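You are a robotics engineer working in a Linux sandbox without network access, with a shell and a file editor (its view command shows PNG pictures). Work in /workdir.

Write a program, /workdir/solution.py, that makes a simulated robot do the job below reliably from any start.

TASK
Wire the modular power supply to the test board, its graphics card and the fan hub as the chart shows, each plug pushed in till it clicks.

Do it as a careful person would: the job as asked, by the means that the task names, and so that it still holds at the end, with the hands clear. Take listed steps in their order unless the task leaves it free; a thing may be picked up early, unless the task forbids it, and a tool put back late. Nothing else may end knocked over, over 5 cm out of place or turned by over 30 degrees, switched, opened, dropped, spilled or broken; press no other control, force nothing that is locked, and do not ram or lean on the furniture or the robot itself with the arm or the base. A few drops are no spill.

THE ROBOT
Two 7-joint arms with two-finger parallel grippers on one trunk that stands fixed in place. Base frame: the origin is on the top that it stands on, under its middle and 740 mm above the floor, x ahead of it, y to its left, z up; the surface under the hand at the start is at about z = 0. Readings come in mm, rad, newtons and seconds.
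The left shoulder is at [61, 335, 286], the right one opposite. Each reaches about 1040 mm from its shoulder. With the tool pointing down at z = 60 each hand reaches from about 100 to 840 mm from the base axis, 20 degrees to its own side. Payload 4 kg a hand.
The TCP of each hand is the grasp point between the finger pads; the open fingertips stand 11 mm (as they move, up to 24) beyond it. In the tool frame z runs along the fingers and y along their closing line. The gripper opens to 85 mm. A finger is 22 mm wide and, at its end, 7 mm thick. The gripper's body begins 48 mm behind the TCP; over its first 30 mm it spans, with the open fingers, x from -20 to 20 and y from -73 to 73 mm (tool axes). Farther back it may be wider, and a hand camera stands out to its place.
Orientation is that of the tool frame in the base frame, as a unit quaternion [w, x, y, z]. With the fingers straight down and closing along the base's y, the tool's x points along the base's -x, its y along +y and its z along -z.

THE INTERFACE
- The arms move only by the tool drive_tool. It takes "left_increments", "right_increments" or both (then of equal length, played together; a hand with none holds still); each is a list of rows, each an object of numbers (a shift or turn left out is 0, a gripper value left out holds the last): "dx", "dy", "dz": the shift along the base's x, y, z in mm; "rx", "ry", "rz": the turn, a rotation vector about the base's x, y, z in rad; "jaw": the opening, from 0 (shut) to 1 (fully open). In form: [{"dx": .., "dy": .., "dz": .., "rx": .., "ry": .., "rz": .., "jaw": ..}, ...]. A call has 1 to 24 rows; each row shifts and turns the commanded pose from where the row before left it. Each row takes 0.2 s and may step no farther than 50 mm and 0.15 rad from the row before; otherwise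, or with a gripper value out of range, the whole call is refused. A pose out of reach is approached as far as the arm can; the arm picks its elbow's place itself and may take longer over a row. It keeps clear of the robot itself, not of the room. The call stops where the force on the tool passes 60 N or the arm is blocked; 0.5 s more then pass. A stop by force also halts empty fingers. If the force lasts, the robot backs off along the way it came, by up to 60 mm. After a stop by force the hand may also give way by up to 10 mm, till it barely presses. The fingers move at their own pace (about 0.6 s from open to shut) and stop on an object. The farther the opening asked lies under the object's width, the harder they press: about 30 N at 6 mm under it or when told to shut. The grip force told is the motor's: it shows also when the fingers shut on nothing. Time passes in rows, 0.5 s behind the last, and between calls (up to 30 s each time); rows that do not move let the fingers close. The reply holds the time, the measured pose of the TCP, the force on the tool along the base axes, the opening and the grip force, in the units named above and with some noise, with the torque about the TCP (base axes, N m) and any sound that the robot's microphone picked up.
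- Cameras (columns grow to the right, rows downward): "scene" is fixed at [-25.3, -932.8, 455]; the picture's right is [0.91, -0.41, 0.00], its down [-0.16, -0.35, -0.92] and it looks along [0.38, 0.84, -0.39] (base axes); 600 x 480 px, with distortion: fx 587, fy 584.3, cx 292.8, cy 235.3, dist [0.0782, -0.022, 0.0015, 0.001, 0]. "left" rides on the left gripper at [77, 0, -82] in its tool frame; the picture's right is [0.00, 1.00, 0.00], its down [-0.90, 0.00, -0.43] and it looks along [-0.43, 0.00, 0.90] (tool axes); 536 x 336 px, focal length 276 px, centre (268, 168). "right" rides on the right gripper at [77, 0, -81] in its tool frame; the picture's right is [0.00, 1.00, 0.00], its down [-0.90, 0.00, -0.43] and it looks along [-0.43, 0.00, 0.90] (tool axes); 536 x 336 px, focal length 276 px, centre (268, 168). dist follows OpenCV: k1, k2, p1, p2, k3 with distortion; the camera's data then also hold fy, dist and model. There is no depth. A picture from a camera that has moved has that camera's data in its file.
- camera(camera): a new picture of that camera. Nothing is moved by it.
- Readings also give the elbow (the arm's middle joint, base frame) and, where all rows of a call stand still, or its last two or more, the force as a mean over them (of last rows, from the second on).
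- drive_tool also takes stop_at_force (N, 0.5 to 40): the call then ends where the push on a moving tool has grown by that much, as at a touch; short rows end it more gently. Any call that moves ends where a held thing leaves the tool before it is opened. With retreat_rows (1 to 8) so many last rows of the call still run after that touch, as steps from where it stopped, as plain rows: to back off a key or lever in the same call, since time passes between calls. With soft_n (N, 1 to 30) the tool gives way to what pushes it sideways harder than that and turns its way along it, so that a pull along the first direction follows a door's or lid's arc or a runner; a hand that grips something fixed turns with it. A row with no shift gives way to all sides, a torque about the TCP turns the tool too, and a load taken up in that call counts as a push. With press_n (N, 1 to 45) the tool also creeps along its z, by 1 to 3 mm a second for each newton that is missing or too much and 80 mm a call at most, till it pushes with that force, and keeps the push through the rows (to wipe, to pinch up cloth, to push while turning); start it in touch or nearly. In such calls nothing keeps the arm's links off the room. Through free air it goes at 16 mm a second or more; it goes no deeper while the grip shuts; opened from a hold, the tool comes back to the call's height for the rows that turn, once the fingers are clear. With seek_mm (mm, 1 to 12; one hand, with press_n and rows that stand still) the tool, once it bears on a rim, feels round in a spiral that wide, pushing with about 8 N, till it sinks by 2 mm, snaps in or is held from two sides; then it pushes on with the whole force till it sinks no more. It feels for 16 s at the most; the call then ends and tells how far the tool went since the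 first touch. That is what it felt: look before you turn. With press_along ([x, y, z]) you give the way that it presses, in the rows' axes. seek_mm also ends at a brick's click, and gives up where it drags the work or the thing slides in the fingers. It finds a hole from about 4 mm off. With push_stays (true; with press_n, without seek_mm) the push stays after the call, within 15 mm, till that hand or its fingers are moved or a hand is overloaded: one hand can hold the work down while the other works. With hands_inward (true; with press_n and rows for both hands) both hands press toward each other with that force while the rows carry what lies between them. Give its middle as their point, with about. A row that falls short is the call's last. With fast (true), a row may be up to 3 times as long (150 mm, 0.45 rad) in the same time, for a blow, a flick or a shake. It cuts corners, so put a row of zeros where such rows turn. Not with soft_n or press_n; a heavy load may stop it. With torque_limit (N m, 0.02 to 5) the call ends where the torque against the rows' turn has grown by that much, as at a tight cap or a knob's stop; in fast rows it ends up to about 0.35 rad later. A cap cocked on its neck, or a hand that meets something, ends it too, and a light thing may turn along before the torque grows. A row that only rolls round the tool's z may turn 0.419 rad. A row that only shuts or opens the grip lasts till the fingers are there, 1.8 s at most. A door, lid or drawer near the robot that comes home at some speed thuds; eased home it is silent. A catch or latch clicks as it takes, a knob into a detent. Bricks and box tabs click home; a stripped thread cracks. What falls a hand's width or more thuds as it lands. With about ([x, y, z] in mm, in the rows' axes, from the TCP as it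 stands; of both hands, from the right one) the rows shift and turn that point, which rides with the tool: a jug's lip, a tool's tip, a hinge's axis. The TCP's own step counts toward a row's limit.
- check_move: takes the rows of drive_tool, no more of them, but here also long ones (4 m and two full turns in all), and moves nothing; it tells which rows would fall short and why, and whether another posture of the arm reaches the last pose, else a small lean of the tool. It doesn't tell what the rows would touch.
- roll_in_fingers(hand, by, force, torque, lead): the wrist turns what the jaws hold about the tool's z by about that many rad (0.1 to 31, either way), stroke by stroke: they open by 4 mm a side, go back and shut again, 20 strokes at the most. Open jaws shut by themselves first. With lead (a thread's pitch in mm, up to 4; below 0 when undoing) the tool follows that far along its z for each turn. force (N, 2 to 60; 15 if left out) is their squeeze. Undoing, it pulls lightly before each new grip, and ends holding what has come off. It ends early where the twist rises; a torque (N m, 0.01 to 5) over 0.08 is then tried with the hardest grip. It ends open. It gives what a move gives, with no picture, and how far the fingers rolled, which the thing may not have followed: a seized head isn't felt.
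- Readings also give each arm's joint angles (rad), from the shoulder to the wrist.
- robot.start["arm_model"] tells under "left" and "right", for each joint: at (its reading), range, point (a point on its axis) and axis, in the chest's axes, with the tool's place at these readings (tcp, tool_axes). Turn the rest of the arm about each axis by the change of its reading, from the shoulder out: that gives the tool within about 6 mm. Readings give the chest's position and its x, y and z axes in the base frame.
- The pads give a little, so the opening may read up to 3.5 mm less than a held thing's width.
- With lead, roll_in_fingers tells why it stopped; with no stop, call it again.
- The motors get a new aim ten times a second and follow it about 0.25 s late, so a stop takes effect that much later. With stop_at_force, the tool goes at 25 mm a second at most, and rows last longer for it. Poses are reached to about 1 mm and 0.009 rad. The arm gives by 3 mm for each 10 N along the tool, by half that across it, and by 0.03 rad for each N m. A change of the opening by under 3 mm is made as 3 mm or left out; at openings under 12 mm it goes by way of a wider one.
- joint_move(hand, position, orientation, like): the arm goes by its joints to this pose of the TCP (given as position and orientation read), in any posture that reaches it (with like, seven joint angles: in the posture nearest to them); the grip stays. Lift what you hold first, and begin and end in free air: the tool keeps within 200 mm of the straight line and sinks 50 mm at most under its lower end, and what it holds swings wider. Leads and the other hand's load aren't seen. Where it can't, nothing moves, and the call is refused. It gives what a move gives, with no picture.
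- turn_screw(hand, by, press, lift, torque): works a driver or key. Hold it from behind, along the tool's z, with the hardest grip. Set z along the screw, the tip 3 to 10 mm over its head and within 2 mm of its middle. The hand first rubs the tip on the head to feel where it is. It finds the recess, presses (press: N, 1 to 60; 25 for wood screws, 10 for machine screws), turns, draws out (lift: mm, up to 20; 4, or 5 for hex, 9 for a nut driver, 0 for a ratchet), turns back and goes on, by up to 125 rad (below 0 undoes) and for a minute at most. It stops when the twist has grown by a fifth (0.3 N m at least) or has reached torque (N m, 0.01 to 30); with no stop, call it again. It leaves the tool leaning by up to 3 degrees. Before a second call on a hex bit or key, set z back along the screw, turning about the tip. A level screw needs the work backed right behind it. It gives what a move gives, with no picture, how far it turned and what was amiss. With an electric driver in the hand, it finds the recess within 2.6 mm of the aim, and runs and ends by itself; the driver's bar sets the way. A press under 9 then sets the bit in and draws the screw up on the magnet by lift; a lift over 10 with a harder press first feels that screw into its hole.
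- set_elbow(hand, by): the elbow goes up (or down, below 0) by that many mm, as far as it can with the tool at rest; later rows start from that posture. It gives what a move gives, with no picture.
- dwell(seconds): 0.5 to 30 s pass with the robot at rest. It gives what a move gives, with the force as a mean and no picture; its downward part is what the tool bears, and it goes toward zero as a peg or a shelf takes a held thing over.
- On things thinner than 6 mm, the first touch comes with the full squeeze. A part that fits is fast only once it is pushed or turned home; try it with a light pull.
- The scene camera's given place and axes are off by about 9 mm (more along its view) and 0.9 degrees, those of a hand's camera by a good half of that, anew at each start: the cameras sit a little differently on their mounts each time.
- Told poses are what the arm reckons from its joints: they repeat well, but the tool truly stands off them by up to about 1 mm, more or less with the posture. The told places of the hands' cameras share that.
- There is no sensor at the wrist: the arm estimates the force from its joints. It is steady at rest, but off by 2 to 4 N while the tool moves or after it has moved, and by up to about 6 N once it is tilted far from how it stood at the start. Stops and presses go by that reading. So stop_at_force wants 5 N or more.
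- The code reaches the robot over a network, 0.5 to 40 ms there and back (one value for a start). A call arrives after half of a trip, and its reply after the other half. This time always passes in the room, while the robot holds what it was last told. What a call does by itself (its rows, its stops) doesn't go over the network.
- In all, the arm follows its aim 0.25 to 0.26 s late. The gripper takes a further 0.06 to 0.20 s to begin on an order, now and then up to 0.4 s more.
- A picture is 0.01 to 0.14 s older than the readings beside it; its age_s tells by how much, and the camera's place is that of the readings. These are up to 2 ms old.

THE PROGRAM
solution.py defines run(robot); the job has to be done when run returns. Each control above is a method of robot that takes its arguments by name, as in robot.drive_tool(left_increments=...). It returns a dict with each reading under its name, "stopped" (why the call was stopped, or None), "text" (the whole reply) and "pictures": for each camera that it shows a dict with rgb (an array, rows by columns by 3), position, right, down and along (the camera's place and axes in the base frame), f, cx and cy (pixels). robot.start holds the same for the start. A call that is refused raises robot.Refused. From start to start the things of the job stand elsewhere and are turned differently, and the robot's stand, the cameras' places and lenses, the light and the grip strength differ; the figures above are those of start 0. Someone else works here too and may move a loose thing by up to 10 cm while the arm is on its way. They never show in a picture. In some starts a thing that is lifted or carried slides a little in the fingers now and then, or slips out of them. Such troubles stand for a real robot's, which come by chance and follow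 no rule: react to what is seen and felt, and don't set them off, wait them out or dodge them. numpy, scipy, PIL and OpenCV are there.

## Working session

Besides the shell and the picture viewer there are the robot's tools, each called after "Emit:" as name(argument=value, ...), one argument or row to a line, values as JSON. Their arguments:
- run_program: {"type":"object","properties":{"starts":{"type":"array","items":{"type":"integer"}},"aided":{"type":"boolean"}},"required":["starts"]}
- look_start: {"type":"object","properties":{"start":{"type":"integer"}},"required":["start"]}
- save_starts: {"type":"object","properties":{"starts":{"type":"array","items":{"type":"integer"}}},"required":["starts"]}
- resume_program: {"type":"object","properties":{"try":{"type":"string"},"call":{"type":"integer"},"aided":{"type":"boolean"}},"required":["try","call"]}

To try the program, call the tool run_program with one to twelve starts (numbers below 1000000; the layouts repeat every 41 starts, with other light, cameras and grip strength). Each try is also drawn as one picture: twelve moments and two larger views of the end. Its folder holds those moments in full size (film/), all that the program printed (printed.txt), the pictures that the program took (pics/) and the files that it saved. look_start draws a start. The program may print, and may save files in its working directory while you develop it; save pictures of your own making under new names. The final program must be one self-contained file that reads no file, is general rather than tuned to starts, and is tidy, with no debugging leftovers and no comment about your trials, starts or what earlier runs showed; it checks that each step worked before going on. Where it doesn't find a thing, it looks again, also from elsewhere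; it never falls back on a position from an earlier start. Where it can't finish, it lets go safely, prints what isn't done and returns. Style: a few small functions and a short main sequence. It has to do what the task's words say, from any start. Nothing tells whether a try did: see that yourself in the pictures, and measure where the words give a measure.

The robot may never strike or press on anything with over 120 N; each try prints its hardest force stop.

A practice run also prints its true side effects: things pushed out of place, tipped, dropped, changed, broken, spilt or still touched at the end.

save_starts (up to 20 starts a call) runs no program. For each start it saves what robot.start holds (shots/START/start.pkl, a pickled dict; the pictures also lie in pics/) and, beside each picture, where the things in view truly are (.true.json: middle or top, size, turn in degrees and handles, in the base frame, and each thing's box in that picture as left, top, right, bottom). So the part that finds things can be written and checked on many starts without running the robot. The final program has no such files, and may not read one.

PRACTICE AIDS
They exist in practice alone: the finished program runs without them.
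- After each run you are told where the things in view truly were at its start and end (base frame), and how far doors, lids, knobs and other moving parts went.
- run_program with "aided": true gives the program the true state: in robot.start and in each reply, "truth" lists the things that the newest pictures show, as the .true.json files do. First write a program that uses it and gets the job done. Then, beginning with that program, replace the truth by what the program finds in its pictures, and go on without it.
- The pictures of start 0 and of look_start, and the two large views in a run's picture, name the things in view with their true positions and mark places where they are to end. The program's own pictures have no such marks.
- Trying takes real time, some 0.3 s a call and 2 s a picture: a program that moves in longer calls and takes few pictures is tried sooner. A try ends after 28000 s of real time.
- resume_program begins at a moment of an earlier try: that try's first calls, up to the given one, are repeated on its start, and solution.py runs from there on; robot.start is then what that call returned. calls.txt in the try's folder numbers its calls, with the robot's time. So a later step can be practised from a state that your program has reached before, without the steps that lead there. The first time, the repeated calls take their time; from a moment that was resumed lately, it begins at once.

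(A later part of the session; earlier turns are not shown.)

```bash
cd /workdir && cat old/exp3.py | cut -c1-220 | head -50; for r in 010 011; do echo == $r; cut -c1-230 runs/${r}_start10/printed.txt | tail -22; done
```

```text
def run(robot):
    c = Cell(robot); R = c.right
    T0 = R.tool
    R.shift(pose([0, 0, -1]) @ T0)
    r = R.drive([{'dx': 1}] * 14, stop_at_force=6); truth(snap(c, 'right', 'touch'), 'black')
    for f in (10, 15, 20, 25):
        r = R.drive([{}] * 5, press_n=f, press_along=[1, 0, 0], soft_n=2); truth(snap(c, 'right', f'p{f}'), 'black')
        if r.get('heard'): break
    for k in range(6):
        r = R.drive([{'dx': -3}])
        if r['right_contact_force'][0] > -5: break
    R.jaws(66)
    T1 = R.tool
    R.shift(pose([-30, 0, 0]) @ T1); R.jaws(36); snap(c, 'right', 'behind')
    r = R.drive([{'dx': 2}] * 16, stop_at_force=6); truth(snap(c, 'right', 'touch2'), 'black')
    for f in (20, 25, 30, 35, 40, 45):
        r = R.drive([{}] * 5, press_n=f, press_along=[1, 0, 0]); truth(snap(c, 'right', f'q{f}'), 'black')
        if r.get('heard'): break
    R.drive([{'dx': -5}] * 7)
    R.jaws(66); R.shift(up(R.tool, 80)); truth(snap(c, 'right', 'after'), 'black'); snap(c, 'scene', 's3')
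== 010
left_width: 85.3
left_gripper_force: 0.0
left_joint angles: [-1.302, 0.534, -1.826, 1.88, 0.532, 1.435, 2.508]
left_elbow: [103.0, 535.0, 650.9]
right_position: [414.9, -106.1, 48.9]
right_orientation: [0.058, 0.002, 0.998, 0.001]
right_contact_force: [-41.3, -5.2, 10.8]
right_mean force: [-40.75, -4.73, 10.58]
right_ft_torque: [0.39, 0.6, 0.26]
right_width: 52.4
right_gripper_force: 40.8
right_joint angles: [0.026, 0.817, -0.88, 2.018, 1.101, 0.77, 1.532]
right_elbow: [364.0, -329.8, 577.1]
right joints allow a turn about the tool's z of: [6.283, -1.571]
the left upper arm leant on something, up to 12 N
chest position: [-0.0, 0.0, 285.8]
chest axes: [[1.0, 0.0, 0.0001], [0.0, 1.0, 0.0002], [-0.0001, -0.0002, 1.0]]
hardest press of base, trunk or arm so far: 53 N
    dr right 44.3 [414.9, -106.1, 48.9] e [0. 0. 0.] [ 0.   0.  -0.1] F [-40.9, -7.0, 12.9] T [0.4, 0.61, 0.37] w 52.4 41.0   {'the left upper arm leant on something, up to 10 N': '', 'hardest press of base, trunk or arm so far': 
    dr right 45.5 [427.5, -103.7, 46.2] e [12.6  2.4 -2.7] [ 0.2 -1.4  0.2] F [-26.5, 3.6, -0.6] T [-0.1, 0.52, -0.42] w 67.2 1.9   {'the left upper arm leant on something, up to 13 N': '', 'hardest press of base, trunk or arm so 
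    dr right 46.8 [455.5, -104.7, 126.0] e [28.  -1.  -0.2] [ 0.3 -3.   0.4] F [0.5, 0.0, -0.8] T [0.02, 0.11, 0.15] w 66.4 0.1   {'the left upper arm leant on something, up to 11 N': '', 'hardest press of base, trunk or arm so fa
TRUTH [([417.0, -107.0, 31.0], -90.0, 91, [24.0, 39.0]), ([416.0, -297.0, 7.0], -124.0, 90, [0.0, 14.0])]
== 011
TRUTH [([414.0, -107.0, 32.0], -91.0, 90, [25.0, 39.0]), ([417.0, -298.0, 7.0], -124.0, 90, [0.0, 14.0])]
    dr right 36.0 [407.8, -106.1, 49.8] e [0. 0. 0.] [0. 0. 0.] F [-19.4, -0.8, 3.8] T [-0.01, 0.12, 0.0] w 52.4 40.4   
TRUTH [([415.0, -107.0, 32.0], -91.0, 89, [25.0, 39.0]), ([417.0, -298.0, 7.0], -124.0, 90, [0.0, 14.0])]
    dr right 37.5 [408.5, -106.2, 50.0] e [0. 0. 0.] [0. 0. 0.] F [-23.9, -0.7, 2.8] T [0.09, 0.21, 0.01] w 52.4 40.6   
TRUTH [([415.0, -107.0, 32.0], -90.0, 89, [25.0, 39.0]), ([417.0, -298.0, 7.0], -124.0, 90, [0.0, 14.0])]
    dr right 38.2 [408.6, -106.4, 50.0] e [ 0.1 -0.2  0. ] [ 0.2 -0.   0.4] F [-19.1, 0.9, 0.9] T [-0.03, 0.28, 0.14] w 52.4 40.4   
    dr right 38.9 [408.6, -106.4, 49.9] e [ 0.1 -0.2 -0.1] [ 0.2 -0.2  0.2] F [-15.7, 0.4, -0.1] T [-0.03, 0.27, 0.13] w 52.4 40.7   
    dr right 39.6 [408.5, -106.4, 49.8] e [ 0.  -0.2 -0.2] [ 0.3 -0.6  0.1] F [-10.2, 1.5, -1.8] T [-0.05, 0.21, 0.15] w 52.4 40.2   
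    dr right 40.4 [408.4, -106.4, 49.6] e [-0.1 -0.2 -0.4] [ 0.3 -0.9  0. ] F [-3.5, 1.0, -3.8] T [0.01, 0.22, 0.2] w 52.4 40.5   
    dr right 41.7 [408.3, -106.3, 49.6] e [-0.2 -0.1 -0.4] [ 0.2 -0.9  0.1] F [-0.3, -0.1, 1.1] T [0.11, 0.02, 0.09] w 66.4 0.1   
    dr right 42.6 [380.7, -106.9, 52.3] e [ 2.4 -0.6  2.7] [ 0.2 -1.7  0. ] F [0.8, 1.7, 1.3] T [-0.14, 0.16, -0.01] w 66.4 0.1   
    dr right 43.7 [380.9, -106.7, 52.4] e [ 2.6 -0.4  2.8] [ 0.2 -1.7  0. ] F [0.5, 1.8, 1.3] T [-0.16, 0.13, 0.01] w 36.5 0.1   
    dr right 46.0 [391.3, -106.7, 51.0] e [0. 0. 0.] [0. 0. 0.] F [0.2, 1.4, -0.6] T [-0.14, 0.2, 0.05] w 36.5 0.0  stopped in row 9 (right hand): the force on the tool changed 
TRUTH [([415.0, -107.0, 32.0], -90.0, 90, [25.0, 38.0]), ([417.0, -298.0, 7.0], -124.0, 90, [0.0, 14.0])]
    dr right 47.5 [394.2, -106.5, 50.0] e [0. 0. 0.] [0. 0. 0.] F [-15.6, 0.4, 2.0] T [-0.17, 0.46, 0.03] w 37.5 2.4   
TRUTH [([417.0, -107.0, 31.0], -90.0, 93, [23.0, 39.0]), ([416.0, -297.0, 7.0], -124.0, 90, [0.0, 14.0])]
    dr right 49.0 [395.9, -106.8, 50.1] e [0. 0. 0.] [0. 0. 0.] F [-25.9, 0.2, 4.7] T [-0.2, 0.57, -0.09] w 37.5 3.1   {'heard': 'snap'}
TRUTH [([419.0, -107.0, 31.0], -90.0, 93, [23.0, 39.0]), ([416.0, -296.0, 7.0], -124.0, 89, [0.0, 14.0])]
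    dr right 51.0 [375.3, -107.1, 51.8] e [-20.6  -0.3   1.7] [ 0.  -1.8 -0.2] F [1.5, 0.9, 0.0] T [-0.08, 0.23, 0.06] w 36.5 0.0   
    dr right 52.1 [375.3, -107.1, 51.8] e [-20.6  -0.3   1.7] [ 0.  -1.8 -0.2] F [1.9, 1.1, 0.0] T [-0.1, 0.28, 0.07] w 66.4 0.0   
    dr right 53.4 [353.9, -107.1, 134.1] e [-21.4   0.    2.3] [-0.  -1.7 -0. ] F [-0.3, 0.9, 0.6] T [-0.1, -0.09, 0.0] w 66.4 0.1   
TRUTH [([419.0, -107.0, 31.0], -90.0, 92, [24.0, 39.0]), ([416.0, -296.0, 7.0], -124.0, 89, [0.0, 14.0])]
```

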